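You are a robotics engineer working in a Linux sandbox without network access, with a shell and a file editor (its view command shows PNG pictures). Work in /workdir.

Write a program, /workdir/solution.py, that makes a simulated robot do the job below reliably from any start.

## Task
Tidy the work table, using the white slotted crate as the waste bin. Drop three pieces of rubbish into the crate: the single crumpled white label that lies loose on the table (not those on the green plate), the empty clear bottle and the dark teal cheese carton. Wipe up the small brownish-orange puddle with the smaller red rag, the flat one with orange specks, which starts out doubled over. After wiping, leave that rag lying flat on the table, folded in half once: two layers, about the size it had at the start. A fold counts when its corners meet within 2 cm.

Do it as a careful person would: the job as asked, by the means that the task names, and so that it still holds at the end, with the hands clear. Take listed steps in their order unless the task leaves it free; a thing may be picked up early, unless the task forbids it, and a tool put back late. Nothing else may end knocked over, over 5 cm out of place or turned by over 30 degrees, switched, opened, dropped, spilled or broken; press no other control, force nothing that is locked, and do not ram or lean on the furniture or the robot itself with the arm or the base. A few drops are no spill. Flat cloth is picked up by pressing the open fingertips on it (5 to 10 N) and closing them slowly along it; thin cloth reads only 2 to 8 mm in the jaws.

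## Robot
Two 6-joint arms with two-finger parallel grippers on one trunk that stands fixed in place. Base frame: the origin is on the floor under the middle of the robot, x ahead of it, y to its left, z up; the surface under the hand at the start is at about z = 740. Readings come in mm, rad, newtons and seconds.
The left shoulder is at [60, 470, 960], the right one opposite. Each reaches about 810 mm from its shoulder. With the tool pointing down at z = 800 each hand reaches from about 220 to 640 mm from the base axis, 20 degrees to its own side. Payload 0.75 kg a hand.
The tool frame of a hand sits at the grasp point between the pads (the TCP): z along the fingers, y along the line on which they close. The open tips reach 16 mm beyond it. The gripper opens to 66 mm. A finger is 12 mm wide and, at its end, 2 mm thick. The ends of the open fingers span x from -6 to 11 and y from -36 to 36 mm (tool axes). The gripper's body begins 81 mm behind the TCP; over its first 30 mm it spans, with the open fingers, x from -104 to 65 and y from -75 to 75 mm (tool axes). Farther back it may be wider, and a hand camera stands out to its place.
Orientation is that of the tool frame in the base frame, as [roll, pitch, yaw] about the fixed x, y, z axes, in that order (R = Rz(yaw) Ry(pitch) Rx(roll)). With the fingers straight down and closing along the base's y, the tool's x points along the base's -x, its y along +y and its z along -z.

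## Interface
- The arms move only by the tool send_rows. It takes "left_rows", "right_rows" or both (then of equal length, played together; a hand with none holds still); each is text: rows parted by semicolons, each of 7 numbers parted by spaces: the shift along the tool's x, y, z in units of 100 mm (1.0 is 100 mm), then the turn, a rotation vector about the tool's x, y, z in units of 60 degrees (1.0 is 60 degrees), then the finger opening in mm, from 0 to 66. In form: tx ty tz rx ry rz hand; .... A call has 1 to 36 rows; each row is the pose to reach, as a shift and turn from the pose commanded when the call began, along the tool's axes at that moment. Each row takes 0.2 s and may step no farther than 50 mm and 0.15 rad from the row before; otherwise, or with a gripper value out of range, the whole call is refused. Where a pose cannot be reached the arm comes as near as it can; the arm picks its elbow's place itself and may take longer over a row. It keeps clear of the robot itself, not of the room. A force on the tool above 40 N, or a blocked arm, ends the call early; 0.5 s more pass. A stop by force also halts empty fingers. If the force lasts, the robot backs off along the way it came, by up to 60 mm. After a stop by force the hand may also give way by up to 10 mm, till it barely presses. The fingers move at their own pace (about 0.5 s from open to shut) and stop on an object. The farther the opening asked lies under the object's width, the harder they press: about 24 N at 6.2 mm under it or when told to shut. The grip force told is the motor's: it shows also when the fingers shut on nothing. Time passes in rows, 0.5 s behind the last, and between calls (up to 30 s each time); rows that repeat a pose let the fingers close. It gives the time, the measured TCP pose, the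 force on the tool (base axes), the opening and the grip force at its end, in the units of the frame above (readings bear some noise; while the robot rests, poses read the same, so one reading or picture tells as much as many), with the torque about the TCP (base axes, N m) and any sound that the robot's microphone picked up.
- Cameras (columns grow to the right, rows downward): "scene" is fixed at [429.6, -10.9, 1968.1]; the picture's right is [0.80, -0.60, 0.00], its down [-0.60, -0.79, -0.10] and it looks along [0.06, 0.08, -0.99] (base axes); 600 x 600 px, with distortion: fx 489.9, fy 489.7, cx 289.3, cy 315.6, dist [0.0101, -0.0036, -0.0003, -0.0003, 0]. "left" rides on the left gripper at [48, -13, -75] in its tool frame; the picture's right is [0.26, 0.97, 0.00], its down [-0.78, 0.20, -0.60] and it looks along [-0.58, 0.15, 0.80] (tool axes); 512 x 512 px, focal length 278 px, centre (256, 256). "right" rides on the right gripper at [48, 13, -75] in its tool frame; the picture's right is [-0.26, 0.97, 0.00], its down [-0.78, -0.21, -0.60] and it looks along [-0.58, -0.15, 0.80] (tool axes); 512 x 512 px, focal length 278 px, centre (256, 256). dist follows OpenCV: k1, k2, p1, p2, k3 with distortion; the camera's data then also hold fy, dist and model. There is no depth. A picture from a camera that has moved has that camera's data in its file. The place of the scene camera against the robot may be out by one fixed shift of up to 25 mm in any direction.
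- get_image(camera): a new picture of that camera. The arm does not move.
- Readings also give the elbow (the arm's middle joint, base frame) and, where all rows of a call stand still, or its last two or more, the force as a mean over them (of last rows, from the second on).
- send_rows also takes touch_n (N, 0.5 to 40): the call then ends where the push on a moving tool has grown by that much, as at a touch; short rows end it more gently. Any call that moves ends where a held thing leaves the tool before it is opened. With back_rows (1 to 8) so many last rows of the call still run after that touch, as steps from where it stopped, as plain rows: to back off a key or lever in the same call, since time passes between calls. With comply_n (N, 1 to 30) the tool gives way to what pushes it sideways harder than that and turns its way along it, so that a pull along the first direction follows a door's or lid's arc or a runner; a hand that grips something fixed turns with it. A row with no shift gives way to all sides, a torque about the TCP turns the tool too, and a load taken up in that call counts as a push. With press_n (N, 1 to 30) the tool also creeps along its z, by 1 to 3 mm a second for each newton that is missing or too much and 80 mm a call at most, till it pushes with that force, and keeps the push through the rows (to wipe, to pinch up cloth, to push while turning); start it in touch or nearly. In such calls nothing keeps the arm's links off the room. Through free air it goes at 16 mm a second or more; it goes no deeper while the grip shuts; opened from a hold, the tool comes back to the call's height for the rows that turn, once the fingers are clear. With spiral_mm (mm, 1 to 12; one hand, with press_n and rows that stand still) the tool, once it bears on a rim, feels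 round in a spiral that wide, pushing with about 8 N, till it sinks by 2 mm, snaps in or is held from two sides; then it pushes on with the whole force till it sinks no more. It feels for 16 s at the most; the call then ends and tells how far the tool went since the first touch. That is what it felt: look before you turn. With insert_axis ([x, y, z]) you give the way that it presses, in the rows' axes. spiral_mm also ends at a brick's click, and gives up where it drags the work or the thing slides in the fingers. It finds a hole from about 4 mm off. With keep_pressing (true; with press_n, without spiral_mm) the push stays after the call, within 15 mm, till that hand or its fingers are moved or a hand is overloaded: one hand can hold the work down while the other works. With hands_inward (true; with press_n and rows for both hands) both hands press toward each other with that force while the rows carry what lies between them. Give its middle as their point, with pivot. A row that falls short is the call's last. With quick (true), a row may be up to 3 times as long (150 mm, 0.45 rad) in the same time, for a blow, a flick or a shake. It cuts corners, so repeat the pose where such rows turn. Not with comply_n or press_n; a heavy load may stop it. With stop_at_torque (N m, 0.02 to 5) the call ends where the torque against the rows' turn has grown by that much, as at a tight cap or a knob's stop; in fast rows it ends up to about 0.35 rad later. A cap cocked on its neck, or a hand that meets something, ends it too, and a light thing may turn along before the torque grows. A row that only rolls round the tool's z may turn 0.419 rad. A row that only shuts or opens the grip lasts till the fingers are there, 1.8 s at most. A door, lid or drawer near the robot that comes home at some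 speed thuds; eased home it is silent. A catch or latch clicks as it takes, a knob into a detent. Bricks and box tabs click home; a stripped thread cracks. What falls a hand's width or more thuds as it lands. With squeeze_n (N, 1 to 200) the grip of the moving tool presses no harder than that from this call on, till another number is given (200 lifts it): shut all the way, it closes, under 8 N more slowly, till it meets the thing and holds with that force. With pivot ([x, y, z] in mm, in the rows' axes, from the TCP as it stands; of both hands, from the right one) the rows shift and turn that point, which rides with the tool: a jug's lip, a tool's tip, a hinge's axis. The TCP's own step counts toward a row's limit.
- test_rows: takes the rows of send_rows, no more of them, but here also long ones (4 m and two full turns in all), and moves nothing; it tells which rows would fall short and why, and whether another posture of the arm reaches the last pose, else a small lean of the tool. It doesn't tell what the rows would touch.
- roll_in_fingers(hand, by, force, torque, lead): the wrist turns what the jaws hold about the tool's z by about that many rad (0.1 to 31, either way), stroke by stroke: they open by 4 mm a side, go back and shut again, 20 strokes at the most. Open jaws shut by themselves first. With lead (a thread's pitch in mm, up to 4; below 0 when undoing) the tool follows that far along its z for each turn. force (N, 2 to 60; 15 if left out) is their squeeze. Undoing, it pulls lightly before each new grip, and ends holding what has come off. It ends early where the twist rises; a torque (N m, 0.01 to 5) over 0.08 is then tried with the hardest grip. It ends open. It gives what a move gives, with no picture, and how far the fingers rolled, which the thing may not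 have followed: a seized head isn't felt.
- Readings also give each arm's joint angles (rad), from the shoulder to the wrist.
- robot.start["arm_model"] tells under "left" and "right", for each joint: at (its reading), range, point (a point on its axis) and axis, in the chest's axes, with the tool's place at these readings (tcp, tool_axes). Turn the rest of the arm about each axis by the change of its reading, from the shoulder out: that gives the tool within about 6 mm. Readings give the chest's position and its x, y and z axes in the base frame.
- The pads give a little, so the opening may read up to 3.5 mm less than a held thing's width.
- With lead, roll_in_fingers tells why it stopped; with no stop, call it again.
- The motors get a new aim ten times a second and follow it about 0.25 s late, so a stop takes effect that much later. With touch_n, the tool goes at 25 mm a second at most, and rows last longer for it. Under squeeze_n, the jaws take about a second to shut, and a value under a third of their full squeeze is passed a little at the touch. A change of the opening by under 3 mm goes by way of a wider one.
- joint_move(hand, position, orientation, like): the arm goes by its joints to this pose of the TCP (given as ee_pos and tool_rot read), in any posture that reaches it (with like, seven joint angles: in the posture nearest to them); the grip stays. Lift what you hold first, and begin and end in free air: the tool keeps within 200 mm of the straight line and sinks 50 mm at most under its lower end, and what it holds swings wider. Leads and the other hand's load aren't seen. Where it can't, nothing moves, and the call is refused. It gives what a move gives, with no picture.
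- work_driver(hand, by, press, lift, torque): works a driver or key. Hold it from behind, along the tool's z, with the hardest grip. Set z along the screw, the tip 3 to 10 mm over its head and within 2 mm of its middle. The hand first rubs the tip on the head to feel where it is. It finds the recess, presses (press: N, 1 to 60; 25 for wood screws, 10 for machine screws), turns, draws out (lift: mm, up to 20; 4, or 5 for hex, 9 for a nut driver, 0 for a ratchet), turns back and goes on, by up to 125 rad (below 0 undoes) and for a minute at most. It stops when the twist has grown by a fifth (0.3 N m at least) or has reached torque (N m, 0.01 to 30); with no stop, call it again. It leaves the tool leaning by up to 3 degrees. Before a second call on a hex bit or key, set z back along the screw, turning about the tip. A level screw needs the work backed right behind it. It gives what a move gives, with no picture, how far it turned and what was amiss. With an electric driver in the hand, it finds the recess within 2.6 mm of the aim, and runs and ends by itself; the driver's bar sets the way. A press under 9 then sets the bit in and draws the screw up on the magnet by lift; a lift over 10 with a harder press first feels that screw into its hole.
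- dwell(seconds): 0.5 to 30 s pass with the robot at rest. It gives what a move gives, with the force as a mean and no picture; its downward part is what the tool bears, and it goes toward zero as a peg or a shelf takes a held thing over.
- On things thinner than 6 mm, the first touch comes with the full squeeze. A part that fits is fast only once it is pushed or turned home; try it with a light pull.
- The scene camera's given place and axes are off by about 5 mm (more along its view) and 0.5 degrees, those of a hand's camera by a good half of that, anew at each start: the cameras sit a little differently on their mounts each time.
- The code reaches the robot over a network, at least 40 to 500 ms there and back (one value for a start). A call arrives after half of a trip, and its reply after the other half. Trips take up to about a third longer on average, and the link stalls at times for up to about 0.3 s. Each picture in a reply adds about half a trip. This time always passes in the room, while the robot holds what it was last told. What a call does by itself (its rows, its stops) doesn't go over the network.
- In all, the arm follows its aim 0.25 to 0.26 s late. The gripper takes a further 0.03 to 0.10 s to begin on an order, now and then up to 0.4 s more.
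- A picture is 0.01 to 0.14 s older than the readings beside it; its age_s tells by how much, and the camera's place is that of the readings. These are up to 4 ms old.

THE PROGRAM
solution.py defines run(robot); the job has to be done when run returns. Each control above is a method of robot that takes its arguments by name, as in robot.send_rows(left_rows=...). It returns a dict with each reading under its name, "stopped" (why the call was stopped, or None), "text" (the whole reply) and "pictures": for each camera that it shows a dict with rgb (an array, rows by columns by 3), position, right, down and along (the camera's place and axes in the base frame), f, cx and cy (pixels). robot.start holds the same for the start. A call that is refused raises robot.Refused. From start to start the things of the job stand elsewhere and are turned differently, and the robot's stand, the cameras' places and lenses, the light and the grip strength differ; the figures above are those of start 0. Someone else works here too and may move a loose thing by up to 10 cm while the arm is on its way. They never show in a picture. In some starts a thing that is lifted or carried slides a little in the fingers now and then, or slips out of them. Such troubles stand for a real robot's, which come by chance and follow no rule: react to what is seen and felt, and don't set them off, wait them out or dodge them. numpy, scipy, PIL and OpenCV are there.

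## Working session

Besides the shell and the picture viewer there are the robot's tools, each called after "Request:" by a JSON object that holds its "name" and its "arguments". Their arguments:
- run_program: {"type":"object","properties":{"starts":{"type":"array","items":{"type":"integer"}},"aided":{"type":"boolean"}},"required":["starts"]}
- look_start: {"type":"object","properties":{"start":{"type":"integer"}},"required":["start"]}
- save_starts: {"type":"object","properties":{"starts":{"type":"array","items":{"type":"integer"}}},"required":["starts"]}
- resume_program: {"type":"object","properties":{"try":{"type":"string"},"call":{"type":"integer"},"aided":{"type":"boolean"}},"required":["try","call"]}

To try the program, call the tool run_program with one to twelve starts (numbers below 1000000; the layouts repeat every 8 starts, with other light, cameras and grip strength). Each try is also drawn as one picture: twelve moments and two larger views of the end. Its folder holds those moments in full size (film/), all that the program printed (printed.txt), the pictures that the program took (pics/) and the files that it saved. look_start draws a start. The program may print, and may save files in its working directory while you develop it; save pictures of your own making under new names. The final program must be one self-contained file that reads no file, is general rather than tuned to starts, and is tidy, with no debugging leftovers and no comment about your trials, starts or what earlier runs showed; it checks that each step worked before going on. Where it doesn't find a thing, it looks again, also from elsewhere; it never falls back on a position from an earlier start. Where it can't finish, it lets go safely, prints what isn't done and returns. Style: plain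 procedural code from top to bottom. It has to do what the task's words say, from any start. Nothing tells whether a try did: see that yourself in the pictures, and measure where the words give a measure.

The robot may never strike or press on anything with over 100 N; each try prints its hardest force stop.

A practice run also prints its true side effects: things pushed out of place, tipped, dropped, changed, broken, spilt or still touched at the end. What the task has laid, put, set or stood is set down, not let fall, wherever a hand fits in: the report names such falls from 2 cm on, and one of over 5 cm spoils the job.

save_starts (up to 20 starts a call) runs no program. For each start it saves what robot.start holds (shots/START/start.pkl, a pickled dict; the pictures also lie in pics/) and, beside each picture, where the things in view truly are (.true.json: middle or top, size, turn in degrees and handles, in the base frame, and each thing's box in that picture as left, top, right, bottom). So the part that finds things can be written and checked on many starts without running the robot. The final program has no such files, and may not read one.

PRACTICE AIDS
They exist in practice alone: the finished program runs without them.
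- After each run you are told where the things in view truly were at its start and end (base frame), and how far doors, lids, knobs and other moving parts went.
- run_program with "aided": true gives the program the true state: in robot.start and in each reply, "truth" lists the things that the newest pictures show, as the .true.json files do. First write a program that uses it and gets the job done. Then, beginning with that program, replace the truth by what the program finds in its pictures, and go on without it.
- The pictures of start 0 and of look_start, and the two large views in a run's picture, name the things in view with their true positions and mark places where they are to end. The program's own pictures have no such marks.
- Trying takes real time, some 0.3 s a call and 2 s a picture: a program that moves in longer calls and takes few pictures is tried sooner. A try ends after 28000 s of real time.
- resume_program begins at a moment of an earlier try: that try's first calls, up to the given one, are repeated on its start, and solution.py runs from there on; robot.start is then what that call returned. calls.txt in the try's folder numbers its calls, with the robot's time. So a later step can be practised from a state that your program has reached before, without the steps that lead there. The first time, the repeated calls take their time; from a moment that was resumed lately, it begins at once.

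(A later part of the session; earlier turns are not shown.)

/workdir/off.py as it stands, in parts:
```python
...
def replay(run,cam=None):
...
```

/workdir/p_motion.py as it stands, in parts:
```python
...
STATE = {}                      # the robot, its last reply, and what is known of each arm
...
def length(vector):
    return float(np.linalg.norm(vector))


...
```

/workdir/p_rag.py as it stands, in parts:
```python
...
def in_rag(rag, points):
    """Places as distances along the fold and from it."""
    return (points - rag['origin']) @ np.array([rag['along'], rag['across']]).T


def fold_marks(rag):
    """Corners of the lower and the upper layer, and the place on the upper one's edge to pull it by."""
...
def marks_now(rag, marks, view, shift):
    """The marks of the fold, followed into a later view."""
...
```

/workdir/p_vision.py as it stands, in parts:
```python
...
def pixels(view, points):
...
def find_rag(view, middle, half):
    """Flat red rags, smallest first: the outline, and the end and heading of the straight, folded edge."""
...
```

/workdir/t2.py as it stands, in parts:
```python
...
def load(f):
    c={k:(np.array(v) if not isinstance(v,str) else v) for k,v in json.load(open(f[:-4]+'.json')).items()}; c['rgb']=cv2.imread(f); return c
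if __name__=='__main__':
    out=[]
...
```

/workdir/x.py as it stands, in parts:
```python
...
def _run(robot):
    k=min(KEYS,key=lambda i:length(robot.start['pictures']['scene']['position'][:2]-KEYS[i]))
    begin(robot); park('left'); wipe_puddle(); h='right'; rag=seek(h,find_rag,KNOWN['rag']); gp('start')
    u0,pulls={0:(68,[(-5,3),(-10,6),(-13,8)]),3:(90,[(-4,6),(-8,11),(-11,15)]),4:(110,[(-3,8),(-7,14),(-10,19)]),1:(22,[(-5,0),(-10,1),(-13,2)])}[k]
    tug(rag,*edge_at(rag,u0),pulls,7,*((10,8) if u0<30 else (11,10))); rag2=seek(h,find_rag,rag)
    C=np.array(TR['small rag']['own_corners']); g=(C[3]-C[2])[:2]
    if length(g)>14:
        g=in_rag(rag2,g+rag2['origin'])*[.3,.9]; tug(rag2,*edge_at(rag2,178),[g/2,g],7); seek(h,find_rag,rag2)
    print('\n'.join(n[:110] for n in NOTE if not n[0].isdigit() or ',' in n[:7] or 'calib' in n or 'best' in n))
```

Request:
{"name": "run_program", "arguments": {"starts": [0,3,4,1], "aided": true}}

```text
start 0: the program ran to its end; ended at 86 s after 57 calls; force stops 0; side effects: none; picture: runs/021_start0/film.png
truly, at the start (base frame, mm): crumpled label middle [360.0, 200.0, 742.0], its own corners [[342.0, 220.0, 740.0], [338.0, 184.0, 742.0], [378.0, 180.0, 742.0], [382.0, 216.0, 740.0]], 100% lying open; slotted crate middle [785.0, 331.0, 812.0], turned -6.0 degrees; empty bottle middle [432.0, 248.0, 817.0], turned -44.0 degrees; cheese carton middle [320.0, 100.0, 757.0], turned -90.0 degrees; small rag middle [380.0, -20.0, 742.0], its own corners [[278.0, -24.0, 740.0], [300.0, -20.0, 743.0], [465.0, -64.0, 744.0], [446.0, -92.0, 740.0]], 69% lying open; white work table top [588.0, -83.0, 740.0], turned -90.0 degrees; bottle cap middle [432.0, 248.0, 888.0], turned -44.0 degrees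; paper label middle [542.0, -141.0, 751.0], its own corners [[557.0, -165.0, 745.0], [565.0, -126.0, 748.0], [528.0, -119.0, 762.0], [518.0, -157.0, 753.0]], 100% lying open; paper label middle [526.0, -175.0, 750.0], its own corners [[505.0, -192.0, 756.0], [510.0, -152.0, 756.0], [548.0, -157.0, 746.0], [543.0, -197.0, 745.0]], 100% lying open; paper label middle [540.0, -151.0, 751.0], its own corners [[516.0, -141.0, 761.0], [552.0, -126.0, 752.0], [566.0, -162.0, 746.0], [528.0, -177.0, 749.0]], 100% lying open; glue cap middle [461.0, -271.0, 753.0], turned -56.0 degrees; paper label middle [537.0, -206.0, 748.0], its own corners [[516.0, -188.0, 753.0], [520.0, -228.0, 753.0], [559.0, -223.0, 746.0], [554.0, -184.0, 743.0]], 100% lying open; paper label middle [581.0, -115.0, 750.0], its own corners [[608.0, -107.0, 750.0], [573.0, -89.0, 759.0], [554.0, -123.0, 751.0], [589.0, -141.0, 743.0]], 100% lying open; bottle cap middle [690.0, -64.0, 888.0], turned -94.0 degrees; paper label middle [585.0, -125.0, 749.0], its own corners [[605.0, -106.0, 751.0], [604.0, -145.0, 744.0], [564.0, -144.0, 746.0], [566.0, -105.0, 754.0]], 100% lying open; paper label middle [554.0, -193.0, 745.0], its own corners [[566.0, -219.0, 744.0], [529.0, -205.0, 750.0], [543.0, -167.0, 746.0], [580.0, -182.0, 743.0]], 100% lying open
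truly, at the end (base frame, mm): crumpled label middle [360.0, 200.0, 742.0], its own corners [[342.0, 220.0, 740.0], [338.0, 184.0, 742.0], [378.0, 180.0, 742.0], [382.0, 216.0, 740.0]], 100% lying open; slotted crate middle [785.0, 331.0, 812.0], turned -6.0 degrees; empty bottle middle [432.0, 248.0, 817.0], turned -44.0 degrees; cheese carton middle [320.0, 100.0, 757.0], turned -90.0 degrees; small rag middle [331.0, -223.0, 743.0], its own corners [[235.0, -228.0, 740.0], [244.0, -217.0, 743.0], [398.0, -287.0, 744.0], [398.0, -287.0, 740.0]], 60% lying open; white work table top [588.0, -83.0, 740.0], turned -90.0 degrees; glue cap middle [461.0, -271.0, 753.0], turned -56.0 degrees; paper label middle [526.0, -175.0, 750.0], its own corners [[505.0, -192.0, 756.0], [510.0, -152.0, 756.0], [548.0, -157.0, 746.0], [543.0, -197.0, 745.0]], 100% lying open; paper label middle [537.0, -206.0, 748.0], its own corners [[516.0, -188.0, 753.0], [520.0, -228.0, 753.0], [559.0, -223.0, 746.0], [554.0, -184.0, 743.0]], 100% lying open; paper label middle [545.0, -218.0, 748.0], its own corners [[521.0, -204.0, 751.0], [531.0, -242.0, 753.0], [569.0, -233.0, 746.0], [559.0, -194.0, 745.0]], 100% lying open; paper label middle [540.0, -151.0, 751.0], its own corners [[516.0, -141.0, 761.0], [552.0, -126.0, 752.0], [566.0, -162.0, 746.0], [528.0, -177.0, 749.0]], 100% lying open; paper label middle [542.0, -141.0, 751.0], its own corners [[557.0, -165.0, 745.0], [565.0, -126.0, 748.0], [528.0, -119.0, 762.0], [518.0, -157.0, 753.0]], 100% lying open; paper label middle [553.0, -232.0, 749.0], its own corners [[565.0, -207.0, 746.0], [528.0, -219.0, 752.0], [542.0, -256.0, 757.0], [578.0, -244.0, 746.0]], 100% lying open; paper label middle [556.0, -237.0, 748.0], its own corners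 [[583.0, -243.0, 744.0], [562.0, -210.0, 743.0], [529.0, -231.0, 751.0], [551.0, -265.0, 753.0]], 100% lying open; paper label middle [554.0, -193.0, 745.0], its own corners [[566.0, -219.0, 744.0], [529.0, -205.0, 750.0], [543.0, -167.0, 746.0], [580.0, -182.0, 743.0]], 100% lying open; paper label middle [570.0, -221.0, 745.0], its own corners [[575.0, -249.0, 747.0], [598.0, -216.0, 743.0], [565.0, -193.0, 744.0], [543.0, -226.0, 749.0]], 100% lying open
9 t14 calibrate(right) -> True [-0.7 -0.5 -0. ] [-2.4  2.8 -0.7]
17 t28 best_grip(right rag) -> P[374. -55. 756.] z[   0.    0. -100.] 24 
start TRUE [ 21.  -8.  13. -30.] = [23. 33.] top 751 open 0.67 z 960 w 66.0
pinch TRUE [ 20. -11.  16. -30.] = [23. 34.] top 753 open 0.64 z 758 w 1.5
-5,3 TRUE [ 16. -10.  16. -25.] = [20. 30.] top 757 open 0.65 z 766 w 1.5
-10,6 TRUE [ 11.  -9.   7. -10.] = [15. 13.] top 758 open 0.6 z 765 w 1.5
-13,8 TRUE [ 8. -9.  0.  0.] = [13.  4.] top 759 open 0.59 z 765 w 1.5
free TRUE [  7. -12.   0.   0.] = [15.  4.] top 756 open 0.6 z 958 w 20.7
TRUE [  7. -12.   0.   0.] = [15.  4.] top 756 open 0.6 calls 58 cpu 2

start 3: the program ran to its end; ended at 116 s after 70 calls; force stops 0; side effects: none; picture: runs/021_start3/film.png
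truly, at the start (base frame, mm): crumpled label middle [360.0, 200.0, 742.0], its own corners [[342.0, 220.0, 740.0], [338.0, 184.0, 742.0], [378.0, 180.0, 742.0], [382.0, 216.0, 740.0]], 100% lying open; slotted crate middle [751.0, 328.0, 812.0], turned -99.0 degrees; empty bottle middle [443.0, 228.0, 817.0], turned -32.0 degrees; cheese carton middle [320.0, 100.0, 757.0], turned -90.0 degrees; small rag middle [380.0, -20.0, 742.0], its own corners [[278.0, -24.0, 740.0], [300.0, -20.0, 743.0], [465.0, -64.0, 744.0], [446.0, -92.0, 740.0]], 69% lying open; white work table top [588.0, -83.0, 740.0], turned -90.0 degrees; bottle cap middle [443.0, 228.0, 888.0], turned -32.0 degrees; paper label middle [526.0, -175.0, 750.0], its own corners [[505.0, -192.0, 756.0], [510.0, -152.0, 756.0], [548.0, -157.0, 746.0], [543.0, -197.0, 745.0]], 100% lying open; paper label middle [542.0, -141.0, 751.0], its own corners [[557.0, -165.0, 745.0], [565.0, -126.0, 748.0], [528.0, -119.0, 762.0], [518.0, -157.0, 753.0]], 100% lying open; paper label middle [540.0, -151.0, 751.0], its own corners [[516.0, -141.0, 761.0], [552.0, -126.0, 752.0], [566.0, -162.0, 746.0], [528.0, -177.0, 749.0]], 100% lying open; glue cap middle [461.0, -271.0, 753.0], turned -56.0 degrees; paper label middle [537.0, -206.0, 748.0], its own corners [[516.0, -188.0, 753.0], [520.0, -228.0, 753.0], [559.0, -223.0, 746.0], [554.0, -184.0, 743.0]], 100% lying open; paper label middle [581.0, -115.0, 750.0], its own corners [[608.0, -107.0, 750.0], [573.0, -89.0, 759.0], [554.0, -123.0, 751.0], [589.0, -141.0, 743.0]], 100% lying open; paper label middle [565.0, -163.0, 745.0], its own corners [[575.0, -189.0, 744.0], [591.0, -152.0, 744.0], [554.0, -137.0, 749.0], [539.0, -174.0, 748.0]], 100% lying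 open; paper label middle [554.0, -193.0, 745.0], its own corners [[566.0, -219.0, 744.0], [529.0, -205.0, 750.0], [543.0, -167.0, 746.0], [580.0, -182.0, 743.0]], 100% lying open; paper label middle [545.0, -218.0, 748.0], its own corners [[521.0, -204.0, 751.0], [531.0, -242.0, 753.0], [569.0, -233.0, 746.0], [559.0, -194.0, 745.0]], 100% lying open
truly, at the end (base frame, mm): crumpled label middle [360.0, 200.0, 742.0], its own corners [[342.0, 220.0, 740.0], [338.0, 184.0, 742.0], [378.0, 180.0, 742.0], [382.0, 216.0, 740.0]], 100% lying open; slotted crate middle [751.0, 328.0, 812.0], turned -99.0 degrees; empty bottle middle [443.0, 228.0, 817.0], turned -32.0 degrees; cheese carton middle [320.0, 100.0, 757.0], turned -90.0 degrees; small rag middle [330.0, -228.0, 743.0], its own corners [[232.0, -227.0, 740.0], [243.0, -227.0, 742.0], [403.0, -289.0, 744.0], [399.0, -289.0, 740.0]], 59% lying open; white work table top [588.0, -83.0, 740.0], turned -90.0 degrees; glue cap middle [461.0, -271.0, 753.0], turned -56.0 degrees; paper label middle [526.0, -175.0, 750.0], its own corners [[505.0, -192.0, 756.0], [510.0, -152.0, 756.0], [548.0, -157.0, 746.0], [543.0, -197.0, 745.0]], 100% lying open; paper label middle [537.0, -206.0, 748.0], its own corners [[516.0, -188.0, 753.0], [520.0, -228.0, 753.0], [559.0, -223.0, 746.0], [554.0, -184.0, 743.0]], 100% lying open; paper label middle [545.0, -218.0, 748.0], its own corners [[521.0, -204.0, 751.0], [531.0, -242.0, 753.0], [569.0, -233.0, 746.0], [559.0, -194.0, 745.0]], 100% lying open; paper label middle [540.0, -151.0, 751.0], its own corners [[516.0, -141.0, 761.0], [552.0, -126.0, 752.0], [566.0, -162.0, 746.0], [528.0, -177.0, 749.0]], 100% lying open; paper label middle [542.0, -141.0, 751.0], its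 own corners [[557.0, -165.0, 745.0], [565.0, -126.0, 748.0], [528.0, -119.0, 762.0], [518.0, -157.0, 753.0]], 100% lying open; paper label middle [553.0, -232.0, 749.0], its own corners [[565.0, -207.0, 746.0], [528.0, -219.0, 752.0], [542.0, -256.0, 757.0], [578.0, -244.0, 746.0]], 100% lying open; paper label middle [556.0, -237.0, 748.0], its own corners [[583.0, -243.0, 744.0], [562.0, -210.0, 743.0], [529.0, -231.0, 751.0], [551.0, -265.0, 753.0]], 100% lying open; paper label middle [554.0, -193.0, 745.0], its own corners [[566.0, -219.0, 744.0], [529.0, -205.0, 750.0], [543.0, -167.0, 746.0], [580.0, -182.0, 743.0]], 100% lying open; paper label middle [570.0, -221.0, 745.0], its own corners [[575.0, -249.0, 747.0], [598.0, -216.0, 743.0], [565.0, -193.0, 744.0], [543.0, -226.0, 749.0]], 100% lying open
9 t15 calibrate(right) -> True [-1.7 -2.3 -0. ] [-5.4 -1.9  3.6]
17 t31 best_grip(right rag) -> P[375. -51. 756.] z[   0.    0. -100.] 24 
start TRUE [ 21.  -8.  14. -30.] = [23. 33.] top 751 open 0.68 z 960 w 65.5
pinch TRUE [ 22.  -4.  17. -32.] = [22. 36.] top 758 open 0.64 z 759 w 1.4
-4,6 TRUE [ 18.   0.  10. -13.] = [18. 17.] top 755 open 0.62 z 765 w 1.4
-8,11 TRUE [13. -0.  8. -7.] = [13. 12.] top 764 open 0.58 z 764 w 1.4
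-11,15 TRUE [11.  1.  5. -3.] = [12.  7.] top 766 open 0.57 z 767 w 1.4
free TRUE [11. -2.  4. -1.] = [11.  6.] top 761 open 0.59 z 962 w 20.6
TRUE [11. -2.  4. -1.] = [11.  6.] top 761 open 0.59 calls 71 cpu 2

start 4: the program ran to its end; ended at 165 s after 99 calls; force stops 0; side effects: none; picture: runs/021_start4/film.png
truly, at the start (base frame, mm): crumpled label middle [360.0, 350.0, 742.0], its own corners [[342.0, 370.0, 740.0], [338.0, 334.0, 742.0], [378.0, 330.0, 742.0], [382.0, 366.0, 740.0]], 100% lying open; slotted crate middle [716.0, 372.0, 812.0], turned -90.0 degrees; empty bottle middle [411.0, 251.0, 817.0], turned 167.0 degrees; cheese carton middle [320.0, 250.0, 757.0], turned -90.0 degrees; small rag middle [380.0, 130.0, 742.0], its own corners [[278.0, 126.0, 740.0], [300.0, 130.0, 743.0], [465.0, 86.0, 744.0], [446.0, 58.0, 740.0]], 69% lying open; white work table top [588.0, 67.0, 740.0], turned -90.0 degrees; bottle cap middle [411.0, 251.0, 888.0], turned 167.0 degrees; large rag middle [320.0, -370.0, 751.0], its own corners [[279.0, -273.0, 740.0], [336.0, -466.0, 740.0], [389.0, -445.0, 740.0], [337.0, -270.0, 740.0]], 43% lying open; paper strip middle [551.0, -281.0, 740.0], its own corners [[562.0, -274.0, 741.0], [522.0, -284.0, 740.0], [524.0, -290.0, 740.0], [578.0, -281.0, 741.0]], 100% lying open; label sheet middle [701.0, -394.0, 741.0], its own corners [[560.0, -267.0, 740.0], [530.0, -475.0, 740.0], [840.0, -520.0, 746.0], [870.0, -313.0, 751.0]], 100% lying open; paper strip middle [706.0, -343.0, 741.0], its own corners [[593.0, -338.0, 741.0], [593.0, -341.0, 741.0], [815.0, -360.0, 744.0], [767.0, -340.0, 741.0]], 100% lying open
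truly, at the end (base frame, mm): crumpled label middle [360.0, 350.0, 742.0], its own corners [[342.0, 370.0, 740.0], [338.0, 334.0, 742.0], [378.0, 330.0, 742.0], [382.0, 366.0, 740.0]], 100% lying open; slotted crate middle [716.0, 372.0, 812.0], turned -90.0 degrees; empty bottle middle [411.0, 251.0, 817.0], turned 167.0 degrees; cheese carton middle [320.0, 250.0, 757.0], turned -90.0 degrees; small rag middle [333.0, -81.0, 742.0], its own corners [[234.0, -60.0, 740.0], [253.0, -64.0, 743.0], [401.0, -151.0, 744.0], [381.0, -163.0, 740.0]], 65% lying open; white work table top [588.0, 67.0, 740.0], turned -90.0 degrees; glue cap middle [461.0, -121.0, 753.0], turned -56.0 degrees; paper label middle [526.0, -25.0, 750.0], its own corners [[505.0, -42.0, 756.0], [510.0, -2.0, 756.0], [548.0, -7.0, 746.0], [543.0, -47.0, 745.0]], 100% lying open; paper label middle [537.0, -56.0, 748.0], its own corners [[516.0, -38.0, 753.0], [520.0, -78.0, 753.0], [559.0, -73.0, 746.0], [554.0, -34.0, 743.0]], 100% lying open; paper label middle [545.0, -68.0, 748.0], its own corners [[521.0, -54.0, 751.0], [531.0, -92.0, 753.0], [569.0, -83.0, 746.0], [559.0, -44.0, 745.0]], 100% lying open; paper label middle [540.0, -1.0, 751.0], its own corners [[516.0, 9.0, 761.0], [552.0, 24.0, 752.0], [566.0, -12.0, 746.0], [528.0, -27.0, 749.0]], 100% lying open; paper label middle [553.0, -82.0, 749.0], its own corners [[565.0, -57.0, 746.0], [528.0, -69.0, 752.0], [542.0, -106.0, 757.0], [578.0, -94.0, 746.0]], 100% lying open; paper label middle [542.0, 9.0, 751.0], its own corners [[557.0, -15.0, 745.0], [565.0, 24.0, 748.0], [528.0, 31.0, 762.0], [518.0, -7.0, 753.0]], 100% lying open; paper label middle [556.0, -87.0, 748.0], its own corners [[583.0, -93.0, 744.0], [562.0, -60.0,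 743.0], [529.0, -81.0, 751.0], [551.0, -115.0, 753.0]], 100% lying open; paper label middle [554.0, -43.0, 745.0], its own corners [[566.0, -69.0, 744.0], [529.0, -55.0, 750.0], [543.0, -17.0, 746.0], [580.0, -32.0, 743.0]], 100% lying open; paper label middle [570.0, -71.0, 745.0], its own corners [[575.0, -99.0, 747.0], [598.0, -66.0, 743.0], [565.0, -43.0, 744.0], [543.0, -76.0, 749.0]], 100% lying open
9 t12 calibrate(right) -> True [-1.  -0.1 -0. ] [-3.8 -1.5  2.5]
15 t25 best_grip(right rag) -> P[374.  96. 755.] z[  7.  33. -94.] 24 
start TRUE [ 21.  -9.  13. -31.] = [23. 34.] top 751 open 0.68 z 948 w 65.9
pinch TRUE [ 20.  -5.  14. -28.] = [21. 32.] top 750 open 0.66 z 759 w 1.5
-3,8 TRUE [ 19.  -4.  12. -21.] = [19. 24.] top 752 open 0.64 z 765 w 0.0
-7,14 TRUE [ 19.  -4.  12. -21.] = [19. 24.] top 752 open 0.64 z 767 w 0.0
-10,19 TRUE [ 19.  -4.  12. -21.] = [19. 24.] top 752 open 0.64 z 766 w 0.0
free TRUE [ 19.  -4.  12. -21.] = [19. 24.] top 752 open 0.64 z 954 w 21.1
pinch TRUE [ 20.  -4.  13. -20.] = [20. 24.] top 752 open 0.65 z 759 w 1.5
-1,9 TRUE [ 19.  -4.  13. -19.] = [20. 24.] top 752 open 0.65 z 765 w 0.0
-3,18 TRUE [ 19.  -4.  13. -19.] = [20. 24.] top 752 open 0.65 z 768 w 0.0
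free TRUE [ 19.  -4.  13. -19.] = [20. 24.] top 752 open 0.65 z 954 w 21.1
TRUE [ 19.  -4.  13. -19.] = [20. 24.] top 752 open 0.65 calls 100 cpu 3

start 1: the program ran to its end; ended at 157 s after 98 calls; force stops 0; side effects: none; picture: runs/021_start1/film.png
truly, at the start (base frame, mm): crumpled label middle [360.0, 250.0, 742.0], its own corners [[342.0, 270.0, 740.0], [338.0, 234.0, 742.0], [378.0, 230.0, 742.0], [382.0, 266.0, 740.0]], 100% lying open; slotted crate middle [785.0, 295.0, 812.0], turned -91.0 degrees; empty bottle middle [426.0, 203.0, 817.0], turned -29.0 degrees; cheese carton middle [320.0, 150.0, 757.0], turned -90.0 degrees; small rag middle [380.0, 30.0, 742.0], its own corners [[278.0, 26.0, 740.0], [300.0, 30.0, 743.0], [465.0, -14.0, 744.0], [446.0, -42.0, 740.0]], 69% lying open; white work table top [588.0, -33.0, 740.0], turned -90.0 degrees; bottle cap middle [426.0, 203.0, 888.0], turned -29.0 degrees; paper label middle [526.0, -125.0, 750.0], its own corners [[505.0, -142.0, 756.0], [510.0, -102.0, 756.0], [548.0, -107.0, 746.0], [543.0, -147.0, 745.0]], 100% lying open; glue cap middle [461.0, -221.0, 753.0], turned -56.0 degrees; paper label middle [542.0, -91.0, 751.0], its own corners [[557.0, -115.0, 745.0], [565.0, -76.0, 748.0], [528.0, -69.0, 762.0], [518.0, -107.0, 753.0]], 100% lying open; paper label middle [540.0, -101.0, 751.0], its own corners [[516.0, -91.0, 761.0], [552.0, -76.0, 752.0], [566.0, -112.0, 746.0], [528.0, -127.0, 749.0]], 100% lying open; paper label middle [537.0, -156.0, 748.0], its own corners [[516.0, -138.0, 753.0], [520.0, -178.0, 753.0], [559.0, -173.0, 746.0], [554.0, -134.0, 743.0]], 100% lying open; paper label middle [565.0, -113.0, 745.0], its own corners [[575.0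, -139.0, 744.0], [591.0, -102.0, 744.0], [554.0, -87.0, 749.0], [539.0, -124.0, 748.0]], 100% lying open; paper label middle [581.0, -65.0, 750.0], its own corners [[608.0, -57.0, 750.0], [573.0, -39.0, 759.0], [554.0, -73.0, 751.0], [589.0, -91.0, 743.0]], 100% lying open; paper label middle [545.0, -168.0, 748.0], its own corners [[521.0, -154.0, 751.0], [531.0, -192.0, 753.0], [569.0, -183.0, 746.0], [559.0, -144.0, 745.0]], 100% lying open; paper label middle [554.0, -143.0, 745.0], its own corners [[566.0, -169.0, 744.0], [529.0, -155.0, 750.0], [543.0, -117.0, 746.0], [580.0, -132.0, 743.0]], 100% lying open
truly, at the end (base frame, mm): crumpled label middle [360.0, 250.0, 742.0], its own corners [[342.0, 270.0, 740.0], [338.0, 234.0, 742.0], [378.0, 230.0, 742.0], [382.0, 266.0, 740.0]], 100% lying open; slotted crate middle [785.0, 295.0, 812.0], turned -91.0 degrees; empty bottle middle [426.0, 203.0, 817.0], turned -29.0 degrees; cheese carton middle [320.0, 150.0, 757.0], turned -90.0 degrees; small rag middle [332.0, -169.0, 743.0], its own corners [[232.0, -171.0, 740.0], [250.0, -161.0, 749.0], [404.0, -227.0, 744.0], [400.0, -237.0, 740.0]], 64% lying open; white work table top [588.0, -33.0, 740.0], turned -90.0 degrees; glue cap middle [461.0, -221.0, 753.0], turned -56.0 degrees; paper label middle [526.0, -125.0, 750.0], its own corners [[505.0, -142.0, 756.0], [510.0, -102.0, 756.0], [548.0, -107.0, 746.0], [543.0, -147.0, 745.0]], 100% lying open; paper label middle [537.0, -156.0, 748.0], its own corners [[516.0, -138.0, 753.0], [520.0, -178.0, 753.0], [559.0, -173.0, 746.0], [554.0, -134.0, 743.0]], 100% lying open; paper label middle [545.0, -168.0, 748.0], its own corners [[521.0, -154.0, 751.0], [531.0, -192.0, 753.0], [569.0, -183.0, 746.0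], [559.0, -144.0, 745.0]], 100% lying open; paper label middle [540.0, -101.0, 751.0], its own corners [[516.0, -91.0, 761.0], [552.0, -76.0, 752.0], [566.0, -112.0, 746.0], [528.0, -127.0, 749.0]], 100% lying open; paper label middle [553.0, -182.0, 749.0], its own corners [[565.0, -157.0, 746.0], [528.0, -169.0, 752.0], [542.0, -206.0, 757.0], [578.0, -194.0, 746.0]], 100% lying open; paper label middle [542.0, -91.0, 751.0], its own corners [[557.0, -115.0, 745.0], [565.0, -76.0, 748.0], [528.0, -69.0, 762.0], [518.0, -107.0, 753.0]], 100% lying open; paper label middle [556.0, -187.0, 748.0], its own corners [[583.0, -193.0, 744.0], [562.0, -160.0, 743.0], [529.0, -181.0, 751.0], [551.0, -215.0, 753.0]], 100% lying open; paper label middle [554.0, -143.0, 745.0], its own corners [[566.0, -169.0, 744.0], [529.0, -155.0, 750.0], [543.0, -117.0, 746.0], [580.0, -132.0, 743.0]], 100% lying open; paper label middle [570.0, -171.0, 745.0], its own corners [[575.0, -199.0, 747.0], [598.0, -166.0, 743.0], [565.0, -143.0, 744.0], [543.0, -176.0, 749.0]], 100% lying open
9 t15 calibrate(right) -> True [-0.1  2.   0. ] [-1.6 -1.   3.7]
18 t32 best_grip(right rag) -> P[375.  -1. 756.] z[   0.    0. -100.] 24 
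start TRUE [ 21.  -8.  14. -31.] = [23. 34.] top 751 open 0.69 z 957 w 65.9
pinch TRUE [ 25. -15.  13. -31.] = [30. 34.] top 751 open 0.69 z 758 w 1.6
-5,0 TRUE [ 20. -16.  13. -31.] = [28. 34.] top 752 open 0.68 z 762 w 1.9
-10,1 TRUE [ 14. -18.   6. -19.] = [27. 21.] top 766 open 0.62 z 765 w 1.9
-13,2 TRUE [ 12. -15.   5. -19.] = [23. 20.] top 768 open 0.61 z 763 w 1.9
free TRUE [ 13. -15.   5. -17.] = [21. 18.] top 765 open 0.64 z 957 w 17.6
pinch TRUE [ 15. -14.   7. -20.] = [22. 23.] top 753 open 0.63 z 758 w 1.6
0,7 TRUE [ 16. -12.   2. -10.] = [22. 10.] top 758 open 0.61 z 765 w 1.6
-1,15 TRUE [ 16. -12.  -2.  -5.] = [22.  6.] top 760 open 0.58 z 765 w 1.6
free TRUE [ 16. -13.   2. -11.] = [22. 11.] top 753 open 0.64 z 951 w 21.6
TRUE [ 16. -13.   2. -11.] = [22. 11.] top 753 open 0.64 calls 99 cpu 3
```

```bash
cd /workdir
python rv.py 3 runs/021_start0 runs/021_start3 runs/021_start4 runs/021_start1; cat runs/021_start4/note.txt | cut -c1-170
```

```text
5 t9 seek(right find_rag) -> {middle=[374.1 129.7] long=215.2 short=101.9 angle=347.3} [380 130 742]
9 t12 calibrate(right) -> True [-1.  -0.1 -0. ] [-3.8 -1.5  2.5]
13 t23 seek(right find_puddle) -> {middle=[344.2 -13.1] long=50.2 short=45.0 angle=90.0} 
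15 t25 seek(right find_rag) -> {middle=[375.3 128.3] long=213.6 short=99.7 angle=347.6} [380 130 742]
15 t25 best_grip(right rag) -> P[374.  96. 755.] z[  7.  33. -94.] 24 
21 t33 drift() -> [0.5 0. ] 
30 t46 drift() -> [0.5 2. ] 
30 t46 land(right) -> True 
36 t58 still_wet(right) -> None 
38 t60 seek(right find_rag) -> {middle=[324.7 -77.7] long=209.9 short=96.6 angle=346.0} [329 -73 742]
start TRUE [ 21.  -9.  13. -31.] = [23. 34.] top 751 open 0.68 z 948 w 65.9
44 t70 drift() -> [ 1.5 -4. ] 
49 t77 drift() -> [ 2. -3.] 
49 t77 land(right) -> True 
50 t86 shut(right 3) -> None at [337.2 -73.2 759.4] w 1.5
pinch TRUE [ 20.  -5.  14. -28.] = [21. 32.] top 750 open 0.66 z 759 w 1.5
-3,8 TRUE [ 19.  -4.  12. -21.] = [19. 24.] top 752 open 0.64 z 765 w 0.0
-7,14 TRUE [ 19.  -4.  12. -21.] = [19. 24.] top 752 open 0.64 z 767 w 0.0
-10,19 TRUE [ 19.  -4.  12. -21.] = [19. 24.] top 752 open 0.64 z 766 w 0.0
free TRUE [ 19.  -4.  12. -21.] = [19. 24.] top 752 open 0.64 z 954 w 21.1
68 t108 seek(right find_rag) -> {middle=[325.2 -79.7] long=209.3 short=91.7 angle=344.0} [330 -77 742]
74 t119 drift() -> [ 3.5 -4. ] 
81 t129 drift() -> [ 4. -3.] 
81 t129 land(right) -> True 
82 t142 shut(right 3) -> None at [ 398.6 -118.1  759. ] w 1.5
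pinch TRUE [ 20.  -4.  13. -20.] = [20. 24.] top 752 open 0.65 z 759 w 1.5
-1,9 TRUE [ 19.  -4.  13. -19.] = [20. 24.] top 752 open 0.65 z 765 w 0.0
-3,18 TRUE [ 19.  -4.  13. -19.] = [20. 24.] top 752 open 0.65 z 768 w 0.0
free TRUE [ 19.  -4.  13. -19.] = [20. 24.] top 752 open 0.65 z 954 w 21.1
99 t165 seek(right find_rag) -> {middle=[326.4 -82.8] long=210.5 short=90.9 angle=334.1} [333 -81 742]
```

View /workdir/v/a.png

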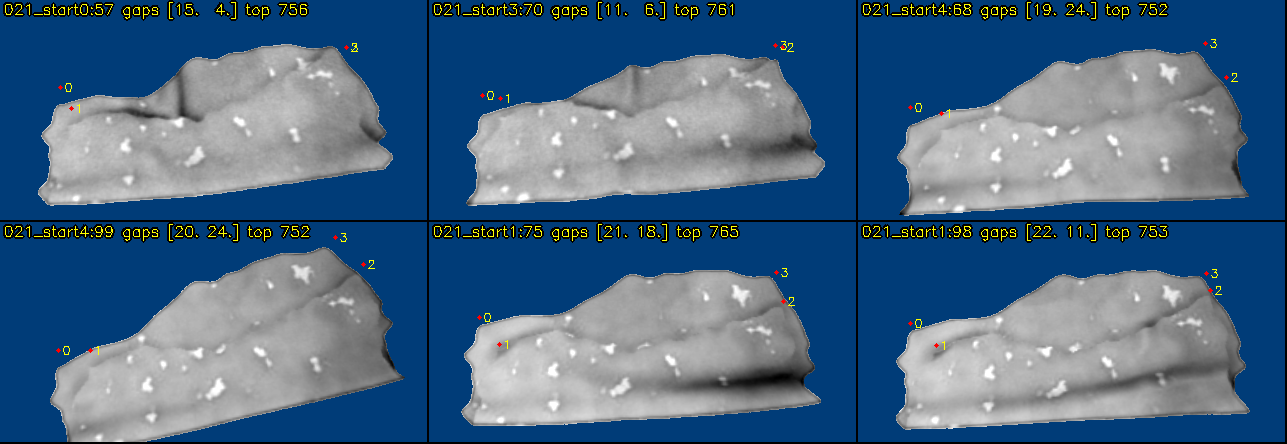

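```bash
cd /workdir && cat > lg.py <<'E'
# usage: lg.py run a b [hand] -> compact log lines
import pickle,sys,numpy as np
np.set_printoptions(suppress=True,precision=1,linewidth=200)
L=pickle.load(open(sys.argv[1]+'/log.pkl','rb')); h=sys.argv[4] if len(sys.argv)>4 else 'right'
for i in range(int(sys.argv[2]),min(len(L),int(sys.argv[3])+1)):
    r=L[i]
    if h+'_ee_pos' not in r or r['call']=='get_image': print(i,r['call']); continue
    a={k:v for k,v in r['args'].items() if 'rows' not in k and k!='insert_axis'}; n=r['args'].get(h+'_rows','').count(';')+1
    print(i,'t%.1f n%d'%(r['t'],n),a or '',np.array(r[h+'_ee_pos']),np.degrees(r[h+'_tool_rot']),'F',np.array(r[h+'_contact_force']).round(),'w',r[h+'_grip_width'],'g',r[h+'_grip_force'],r['stopped'] or '')
E
python lg.py runs/021_start4 46 57; echo; python lg.py runs/021_start3 44 58; python - <<'E'
import pickle
L=pickle.load(open('/workdir/runs/021_start4/log.pkl','rb'))
print(L[50]['text'][:900]); print(L[53]['text'][:500])
E
```

```text
46 t72.6 n4  [333.9 -76.3 774.1] [-178.1    0.   163.4] F [ -8. -12.   5.] w 21.1 g 0.0 
47 t75.1 n8 {'press_n': 3} [335.2 -75.2 759.8] [-178.4    0.1  163.4] F [ -9. -12.  10.] w 20.7 g 0.1 
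48 t77.4 n8 {'press_n': 3} [335.6 -74.7 759.8] [-178.5    0.1  163.4] F [ -8. -10.   9.] w 20.7 g 0.1 
49 get_image
50 t85.8 n11 {'press_n': 3} [337.2 -73.2 759.4] [-178.7    0.3  163.5] F [-3. -3.  9.] w 1.5 g 0.0 
51 t86.7 n1  [337.3 -73.3 759.4] [-178.8    0.2  163.7] F [1. 5. 8.] w 1.5 g 0.0 
52 t88.4 n5  [335.8 -81.2 760.6] [-176.8   -0.3  163.6] F [ 5.  8. -8.] w 0.0 g 25.6 
53 t89.3 n1  [336.6 -76.4 767.2] [-176.7   -0.3  163.6] F [-2. -5. -6.] w 0.0 g 25.8 
54 t90.2 n1  [339.2 -71.3 772.6] [-177.3   -0.1  163.6] F [-5. -8. -4.] w 0.0 g 26.5 
55 t91.2 n1  [338.8 -69.3 772.3] [-177.7    0.   163.6] F [6. 8. 0.] w 0.0 g 25.8 
56 t92.0 n1  [335.9 -73.5 765.3] [-177.6    0.   163.6] F [ 7. 10. -1.] w 0.0 g 26.2 
57 t93.2 n2  [330.7 -80.7 759.6] [-176.9   -0.2  163.6] F [10. 16.  0.] w 0.0 g 25.8 

44 get_image
45 t77.7 n1  [ 321.1 -220.6  759.5] [ 179.3   -1.9 -177.4] F [-10. -11.   9.] w 20.6 g 0.0 
46 t79.5 n5  [ 316.2 -225.1  793.7] [-179.5   -3.5 -177.6] F [ -1.  -2. -10.] w 20.9 g 0.1 
47 t80.4 n1  [ 301.9 -228.1  811.5] [ 180.    -2.8 -177.6] F [ 9.  8. -8.] w 20.9 g 0.0 
48 t82.0 n4  [ 315.5 -226.2  778.9] [ 179.6   -2.2 -177.5] F [-9. -6.  6.] w 20.9 g 0.1 
49 t84.3 n8 {'press_n': 3} [ 316.2 -225.8  768.8] [ 179.6   -2.2 -177.5] F [-8. -7.  6.] w 20.9 g 0.1 
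50 t86.7 n8 {'press_n': 3} [ 317.3 -225.1  759.8] [ 179.5   -2.  -177.4] F [-6. -5.  7.] w 20.9 g 0.1 
51 t89.0 n8 {'press_n': 3} [ 317.8 -224.6  759.5] [ 179.4   -2.  -177.3] F [-6. -5. 10.] w 20.6 g 0.1 
52 get_image
53 t93.5 n11 {'press_n': 3} [ 319.  -222.9  759.3] [ 179.    -1.7 -177.4] F [-4. -2. 10.] w 1.4 g 21.9 
54 t94.5 n1  [ 319.3 -222.4  759.4] [ 179.    -1.8 -177.4] F [ -9. -10.   9.] w 1.4 g 22.0 
55 t96.3 n5  [ 314.8 -226.7  768.3] [-179.7   -3.4 -177.5] F [-1. -0. -9.] w 1.4 g 21.4 
56 t97.4 n1  [ 320.1 -221.5  772.2] [ 179.8   -2.8 -177.5] F [-3. -5. -5.] w 1.4 g 21.5 
57 t98.3 n1  [ 322.3 -219.6  772.4] [ 179.4   -2.2 -177.4] F [4. 4. 1.] w 1.4 g 21.6 
58 t99.3 n1  [ 321.  -220.9  769.2] [ 179.    -1.8 -177.5] F [4. 2. 5.] w 1.4 g 21.8 
t: 85.8
left_ee_pos: [308.5, 539.9, 1021.0]
left_tool_rot: [-3.135, 0.0, -2.88]
left_contact_force: [0.6, 0.1, 0.0]
left_mean force: [1.29, 0.33, -0.13]
left_torque: [0.01, -0.01, 0.01]
left_grip_width: 65.9
left_grip_force: 0.1
left_joint angles: [-0.279, -0.323, 0.0, 2.037, 0.007, 1.429, -0.019]
left_elbow: [23.1, 458.9, 1263.1]
right_ee_pos: [337.2, -73.2, 759.4]
right_tool_rot: [-3.119, 0.005, 2.854]
right_contact_force: [-2.7, -3.1, 8.6]
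right_mean force: [-3.63, -4.48, 8.67]
right_torque: [0.04, -0.04, 0.07]
right_grip_width: 1.5
right_grip_force: 0.0
right_joint angles: [0.965, 0.749, 0.0, 1.464, -0.014, 0.946, 1.26]
right_elbow: [200.8, -266.0, 1139.1]
right joints allow a turn about the tool's z of: [1.745, -4.189]
chest position: [-0.1, -0.0, 959.7]
chest axes: [[1.0, 0.0, 0.0001], [0.0, 1.0, 0.0], [-0.0001, 0.0, 1.0]]
t: 89.3
left_ee_pos: [308.5, 539.9, 1021.1]
left_tool_rot: [-3.135, 0.0, -2.88]
left_contact_force: [1.1, 0.3, 0.1]
left_torque: [0.0, 0.02, 0.0]
left_grip_width: 65.9
left_grip_force: 0.1
left_joint angles: [-0.279, -0.323, 0.0, 2.037, 0.007, 1.429, -0.019]
left_elbow: [23.1, 458.9, 1263.1]
right_ee_pos: [336.6, -76.4, 767.2]
right_tool_rot: [-3.084, -0.005, 2.855]
right_contact_force: [-1.5, -5.1, -6.1]
right_torque: [0.35, -0.19, 0.03]
right_grip_width: 0.0
right_grip_force: 25.8
right_joint 
```

```bash
cd /workdir && python - <<'E'
import pickle,glob,numpy as np
for f in sorted(glob.glob('runs/01[6-9]*/log.pkl')+glob.glob('runs/02*/log.pkl')):
    L=pickle.load(open(f,'rb'))
    for i,r in enumerate(L):
        a=r.get('args',{})
        if isinstance(a,dict) and 'press_n' in a and 'right_rows' in a and float(a['right_rows'].split()[-1])==0 and float(a['right_rows'].split(';')[0].split()[-1])>5:
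            p=[q for q in L[:i] if 't' in q][-1]
            print(f[5:-8],i,'dt %.1f'%(r['t']-p['t']),'n',a['right_rows'].count(';')+1,'P',a['press_n'],'dz %.1f'%(r['right_ee_pos'][2]-p['right_ee_pos'][2]),[(q['right_grip_width'],q['right_grip_force']) for q in L[i:i+5] if 'right_grip_width' in q],r['stopped'] or '')
E
```

```text
016_start0 24 dt 3.2 n 11 P 3 dz 0.1 [(2.1, 23.8), (2.1, 24.1), (2.1, 24.0), (2.1, 24.1), (2.1, 24.3)] 
016_start1 20 dt 3.7 n 11 P 3 dz -0.2 [(1.6, 33.0), (1.6, 33.0), (1.6, 33.1), (1.6, 32.7)] 
016_start3 24 dt 4.4 n 11 P 3 dz -0.1 [(1.7, 22.0), (1.7, 22.0), (1.7, 22.2), (1.7, 22.3)] 
016_start8 21 dt 3.1 n 11 P 3 dz 0.2 [(1.8, 24.7), (1.8, 25.6), (1.8, 24.8), (1.8, 25.2)] 
017_start0 42 dt 5.9 n 11 P 3 dz -0.6 [(1.5, 23.9), (1.5, 24.1), (1.5, 24.4), (1.5, 24.1), (1.5, 24.2)] 
017_start0 68 dt 8.9 n 11 P 3 dz -0.6 [(1.2, 0.0), (1.5, 0.0), (0.0, 18.9), (0.0, 19.2), (0.0, 18.5)] 
017_start1 36 dt 8.7 n 11 P 3 dz -0.5 [(1.6, 0.0), (1.6, 0.0), (0.0, 25.3), (0.0, 25.7), (0.0, 25.6)] 
017_start1 63 dt 6.2 n 11 P 3 dz -0.6 [(1.4, 32.8), (1.4, 32.8), (1.4, 32.9), (1.4, 32.8)] 
017_start3 38 dt 4.2 n 11 P 3 dz -1.6 [(0.0, 15.4), (0.0, 16.1), (0.0, 16.1), (0.0, 16.2), (0.0, 15.7)] 
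017_start3 70 dt 4.3 n 11 P 3 dz -1.6 [(0.0, 16.7), (0.0, 17.4), (0.0, 17.7), (0.0, 16.9)] 
017_start5 31 dt 4.2 n 11 P 3 dz -0.1 [(1.8, 32.4), (1.8, 33.0), (1.8, 33.0), (1.8, 33.0)] 
017_start5 55 dt 3.9 n 11 P 3 dz -0.4 [(1.5, 33.2), (1.5, 33.1), (1.5, 33.7), (1.5, 33.0)] 
018_start0 18 dt 5.6 n 11 P 3 dz -0.6 [(1.5, 23.4), (1.5, 23.7), (1.5, 24.4), (1.5, 23.9), (1.5, 24.1)] 
018_start3 24 dt 9.4 n 11 P 3 dz -1.0 [(0.0, 6.9), (0.0, 7.4), (0.0, 7.2), (0.0, 7.0)] 
018_start5 24 dt 4.9 n 11 P 3 dz -0.3 [(1.8, 32.7), (1.8, 32.3), (1.8, 33.5), (1.8, 33.0)] 
018_start8 23 dt 3.8 n 11 P 3 dz -0.2 [(1.6, 20.7), (1.6, 20.7), (1.6, 20.3), (1.6, 20.3), (1.6, 20.8)] 
019_start0 34 dt 4.0 n 11 P 3 dz -0.1 [(1.5, 23.9), (1.5, 24.2), (1.5, 24.2), (1.5, 23.9)] 
019_start3 34 dt 3.6 n 11 P 3 dz -0.3 [(1.7, 15.4), (1.7, 15.7), (1.7, 15.2), (1.7, 14.9)] 
019_start5 34 dt 4.9 n 11 P 3 dz -0.1 [(1.5, 33.0), (1.5, 32.7), (1.5, 33.0), (1.5, 32.7)] 
020_start1 169 dt 4.4 n 11 P 3 dz 0.0 [(1.1, 32.8), (1.1, 33.0), (1.1, 33.1), (1.1, 33.2), (1.1, 32.6)] 
020_start1 193 dt 3.8 n 11 P 3 dz -0.1 [(1.6, 24.7), (1.6, 25.6), (1.6, 24.9), (1.6, 24.5), (1.6, 24.9)] 
020_start1 230 dt 9.0 n 11 P 3 dz -0.3 [(0.0, 11.1), (21.1, 0.0), (20.8, 0.1), (21.3, 0.1), (21.3, 0.1)] 
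020_start1 247 dt 4.6 n 11 P 3 dz -0.3 [(1.6, 32.7), (1.6, 33.6), (1.6, 33.4), (1.6, 33.7), (1.6, 32.8)] 
020_start8 167 dt 4.4 n 11 P 3 dz -0.5 [(1.4, 25.0), (1.4, 25.4), (1.4, 25.2), (1.4, 24.7), (1.4, 25.1)] 
020_start8 196 dt 13.4 n 11 P 3 dz -0.5 [(1.6, 0.0), (1.6, 0.1), (0.0, 19.6), (0.0, 19.7), (0.0, 19.3)] 
020_start8 225 dt 4.6 n 11 P 3 dz -0.2 [(1.6, 24.7), (1.6, 24.9), (1.6, 24.7), (1.6, 25.1), (1.6, 25.3)] 
020_start8 251 dt 5.1 n 11 P 3 dz -0.4 [(2.2, 25.0), (2.2, 25.0), (2.2, 24.9), (2.2, 24.7), (2.2, 24.9)] 
021_start0 45 dt 4.7 n 11 P 3 dz -0.4 [(1.5, 24.3), (1.5, 23.9), (1.5, 24.0), (1.5, 24.5), (1.5, 24.5)] 
021_start1 55 dt 8.6 n 11 P 3 dz -0.2 [(1.6, 1.3), (1.6, 1.3), (1.9, 0.8), (1.9, 2.1), (1.9, 0.7)] 
021_start1 86 dt 4.4 n 11 P 3 dz 0.1 [(1.6, 33.1), (1.6, 32.9), (1.6, 33.2), (1.6, 32.9), (1.6, 32.9)] 
021_start3 53 dt 4.5 n 11 P 3 dz -0.2 [(1.4, 21.9), (1.4, 22.0), (1.4, 21.4), (1.4, 21.5), (1.4, 21.6)] 
021_start4 50 dt 8.4 n 11 P 3 dz -0.4 [(1.5, 0.0), (1.5, 0.0), (0.0, 25.6), (0.0, 25.8), (0.0, 26.5)] 
021_start4 82 dt 13.5 n 11 P 3 dz -0.4 [(1.5, 0.1), (1.9, 0.1), (0.0, 26.1), (0.0, 26.0), (0.0, 25.9)] 
```

```bash
cd /workdir && cat > tm.py <<'E'
# usage: tm.py run... -> test fold_marks / marks_now against the true corners
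from off import *
import time
for run in sys.argv[1:]:
    W=[(i,v,T,dict(STATE['right'])) for i,v,T in replay(run,'right') if v['tcp'][2]>900 and 'small rag' in T]
    c0=np.array(W[0][2]['small rag']['centre']); first=None; last=None
    for i,v,T,arm in W:
        t=T['small rag']; c=np.array(t['own_corners'])
        if length(np.array(t['centre'])-c0)<100: continue
        STATE['right']=arm; r=find_rag(v,np.array(t['centre'][:2]),230)
        if not r or length(pixels(v,np.array(t['centre']))-[256,215])>75: continue
        r=dict(r[0],view=v)
        if first is None: first=r; marks=now=fold_marks(r)
        else: now=marks_now(first,marks,v,r['centre']-first['centre'])
        g=in_rag(first,now['over']-now['under']+first['origin']).ravel(); tg=in_rag(first,(c[[1,2]]-c[[0,3]])[:,:2]+first['origin']).ravel()
        print(run[5:],i,'seen',g.round(),np.hypot(g[::2],g[1::2]).round(),'true',tg.round(),np.hypot(tg[::2],tg[1::2]).round(),(np.array(now.get('scores',[]))*100).round())
E
python tm.py runs/021_start? runs/019_start? runs/020_start?
```

```text
(no output)
```

```bash
cd /workdir && sed -i 's/or length(pixels(v,np.array(t\[.centre.\]))-\[256,215\])>75/or length(v["position"][:2]-t["centre"][:2])>110/' tm.py && python tm.py runs/021_start? runs/019_start? runs/020_start?
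```

```text
Traceback (most recent call last):
  File "/workdir/tm.py", line 13, in <module>
    if first is None: first=r; marks=now=fold_marks(r)
                                         ~~~~~~~~~~^^^
  File "<string>", line 1022, in fold_marks
off.Trouble: the upper layer of the rag does not show
```

```bash
cd /workdir && cat > tm.py <<'E'
# usage: tm.py run... -> test fold_marks / marks_now against the true corners
from off import *
def states(run):
    W=[(i,v,T,dict(STATE['right'])) for i,v,T in replay(run,'right') if v['tcp'][2]>900 and 'small rag' in T]
    c0=np.array(W[0][2]['small rag']['centre']); K=[]
    for i,v,T,arm in W:
        t=T['small rag']; c=np.array(t['own_corners'])
        if length(np.array(t['centre'])-c0)<100: continue
        STATE['right']=arm; r=find_rag(v,np.array(t['centre'][:2]),230)
        if not r: continue
        r=dict(r[0],view=v,i=i,true=c,top=t['top_z'],arm=arm)
        if K and abs(c-K[-1]['true']).max()<2.5: K[-1]=r
        else: K.append(r)
    return K
if __name__=='__main__':
  for run in sys.argv[1:]:
    K=states(run); first=K[0]
    for r in K:
        c=r['true']; STATE['right']=r['arm']
        if r is first: marks=now=fold_marks(r)
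        else: now=marks_now(first,marks,r['view'],r['centre']-first['centre'])
        g=in_rag(first,now['over']-now['under']+first['origin']).ravel(); tg=in_rag(first,(c[[1,2]]-c[[0,3]])[:,:2]+first['origin']).ravel()
        print(run[5:],r['i'],'seen',g.round(),np.hypot(g[::2],g[1::2]).round(),'true',tg.round(),np.hypot(tg[::2],tg[1::2]).round(),(np.array(now.get('scores',[]))*100).round())
E
python tm.py runs/021_start? runs/020_start?
```

```text
021_start0 34 seen [ 22.  -6.  16. -30.] [23. 34.] true [ 20. -10.  11. -31.] [22. 33.] []
021_start0 57 seen [ 12.  -6.  35. -47.] [13. 59.] true [  6. -13.   0.   0.] [14.  0.] [99. 93. 81. 93.]
021_start1 35 seen [ 23.  -6.  17. -30.] [24. 35.] true [ 21.  -9.  14. -31.] [22. 34.] []
021_start1 75 seen [ 13. -11.   8. -16.] [17. 18.] true [ 12. -16.   4. -17.] [20. 18.] [100.  95. 100.  93.]
021_start1 98 seen [ 17.  -8.   8. -11.] [19. 13.] true [ 15. -14.   2. -11.] [21. 11.] [100.  96.  97.  89.]
021_start3 34 seen [ 24.  -5.  19. -29.] [24. 35.] true [ 21.  -9.  13. -30.] [22. 33.] []
021_start3 70 seen [ 13.   1. -16. -32.] [13. 35.] true [11. -2.  4. -1.] [11.  4.] [100.  98.  85.  88.]
021_start4 38 seen [ 24.  -5.  19. -32.] [25. 38.] true [ 20.  -9.  13. -31.] [22. 34.] []
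021_start4 68 seen [ 23.   2.  19. -22.] [23. 29.] true [ 19.  -4.  12. -21.] [19. 24.] [100.  95. 100.  93.]
021_start4 99 seen [ 22.   4.  21. -15.] [23. 26.] true [ 19.  -1.  16. -17.] [19. 23.] [100.  96. 100.  92.]
020_start1 156 seen [ 24.  -5.  18. -30.] [24. 35.] true [ 21.  -9.  14. -31.] [22. 34.] []
020_start1 182 seen [ 26.  -3. -21. -48.] [26. 53.] true [22. -5. -3. -9.] [23.  9.] [100.  97.  80.  61.]
020_start1 236 seen [26.  2. -4.  3.] [26.  5.] true [23. -1. -6.  0.] [23.  6.] [100.  89.  99.  58.]
020_start1 260 seen [ 26.   1. -19.   4.] [26. 20.] true [ 23.  -1. -24.   3.] [23. 24.] [100.  95.  95.  60.]
020_start8 152 seen [ 23.  -6.  18. -30.] [24. 35.] true [ 20. -10.  12. -31.] [22. 34.] []
020_start8 185 seen [ 26.  -3.  34. -27.] [26. 43.] true [ 24.  -8. -10.  -5.] [25. 11.] [100.  96.  79.  56.]
020_start8 214 seen [27. -0. -4. -4.] [27.  6.] true [ 24.  -3. -10.  -5.] [24. 11.] [100.  96.  82.  57.]
020_start8 240 seen [26. -1. -0. -6.] [26.  6.] true [ 24.  -2.   2. -18.] [25. 18.] [99. 96. 90. 57.]
020_start8 270 seen [ 28.  -6. -19. -14.] [29. 24.] true [ 25.  -1.  -5. -18.] [25. 19.] [96. 95. 69. 59.]
```

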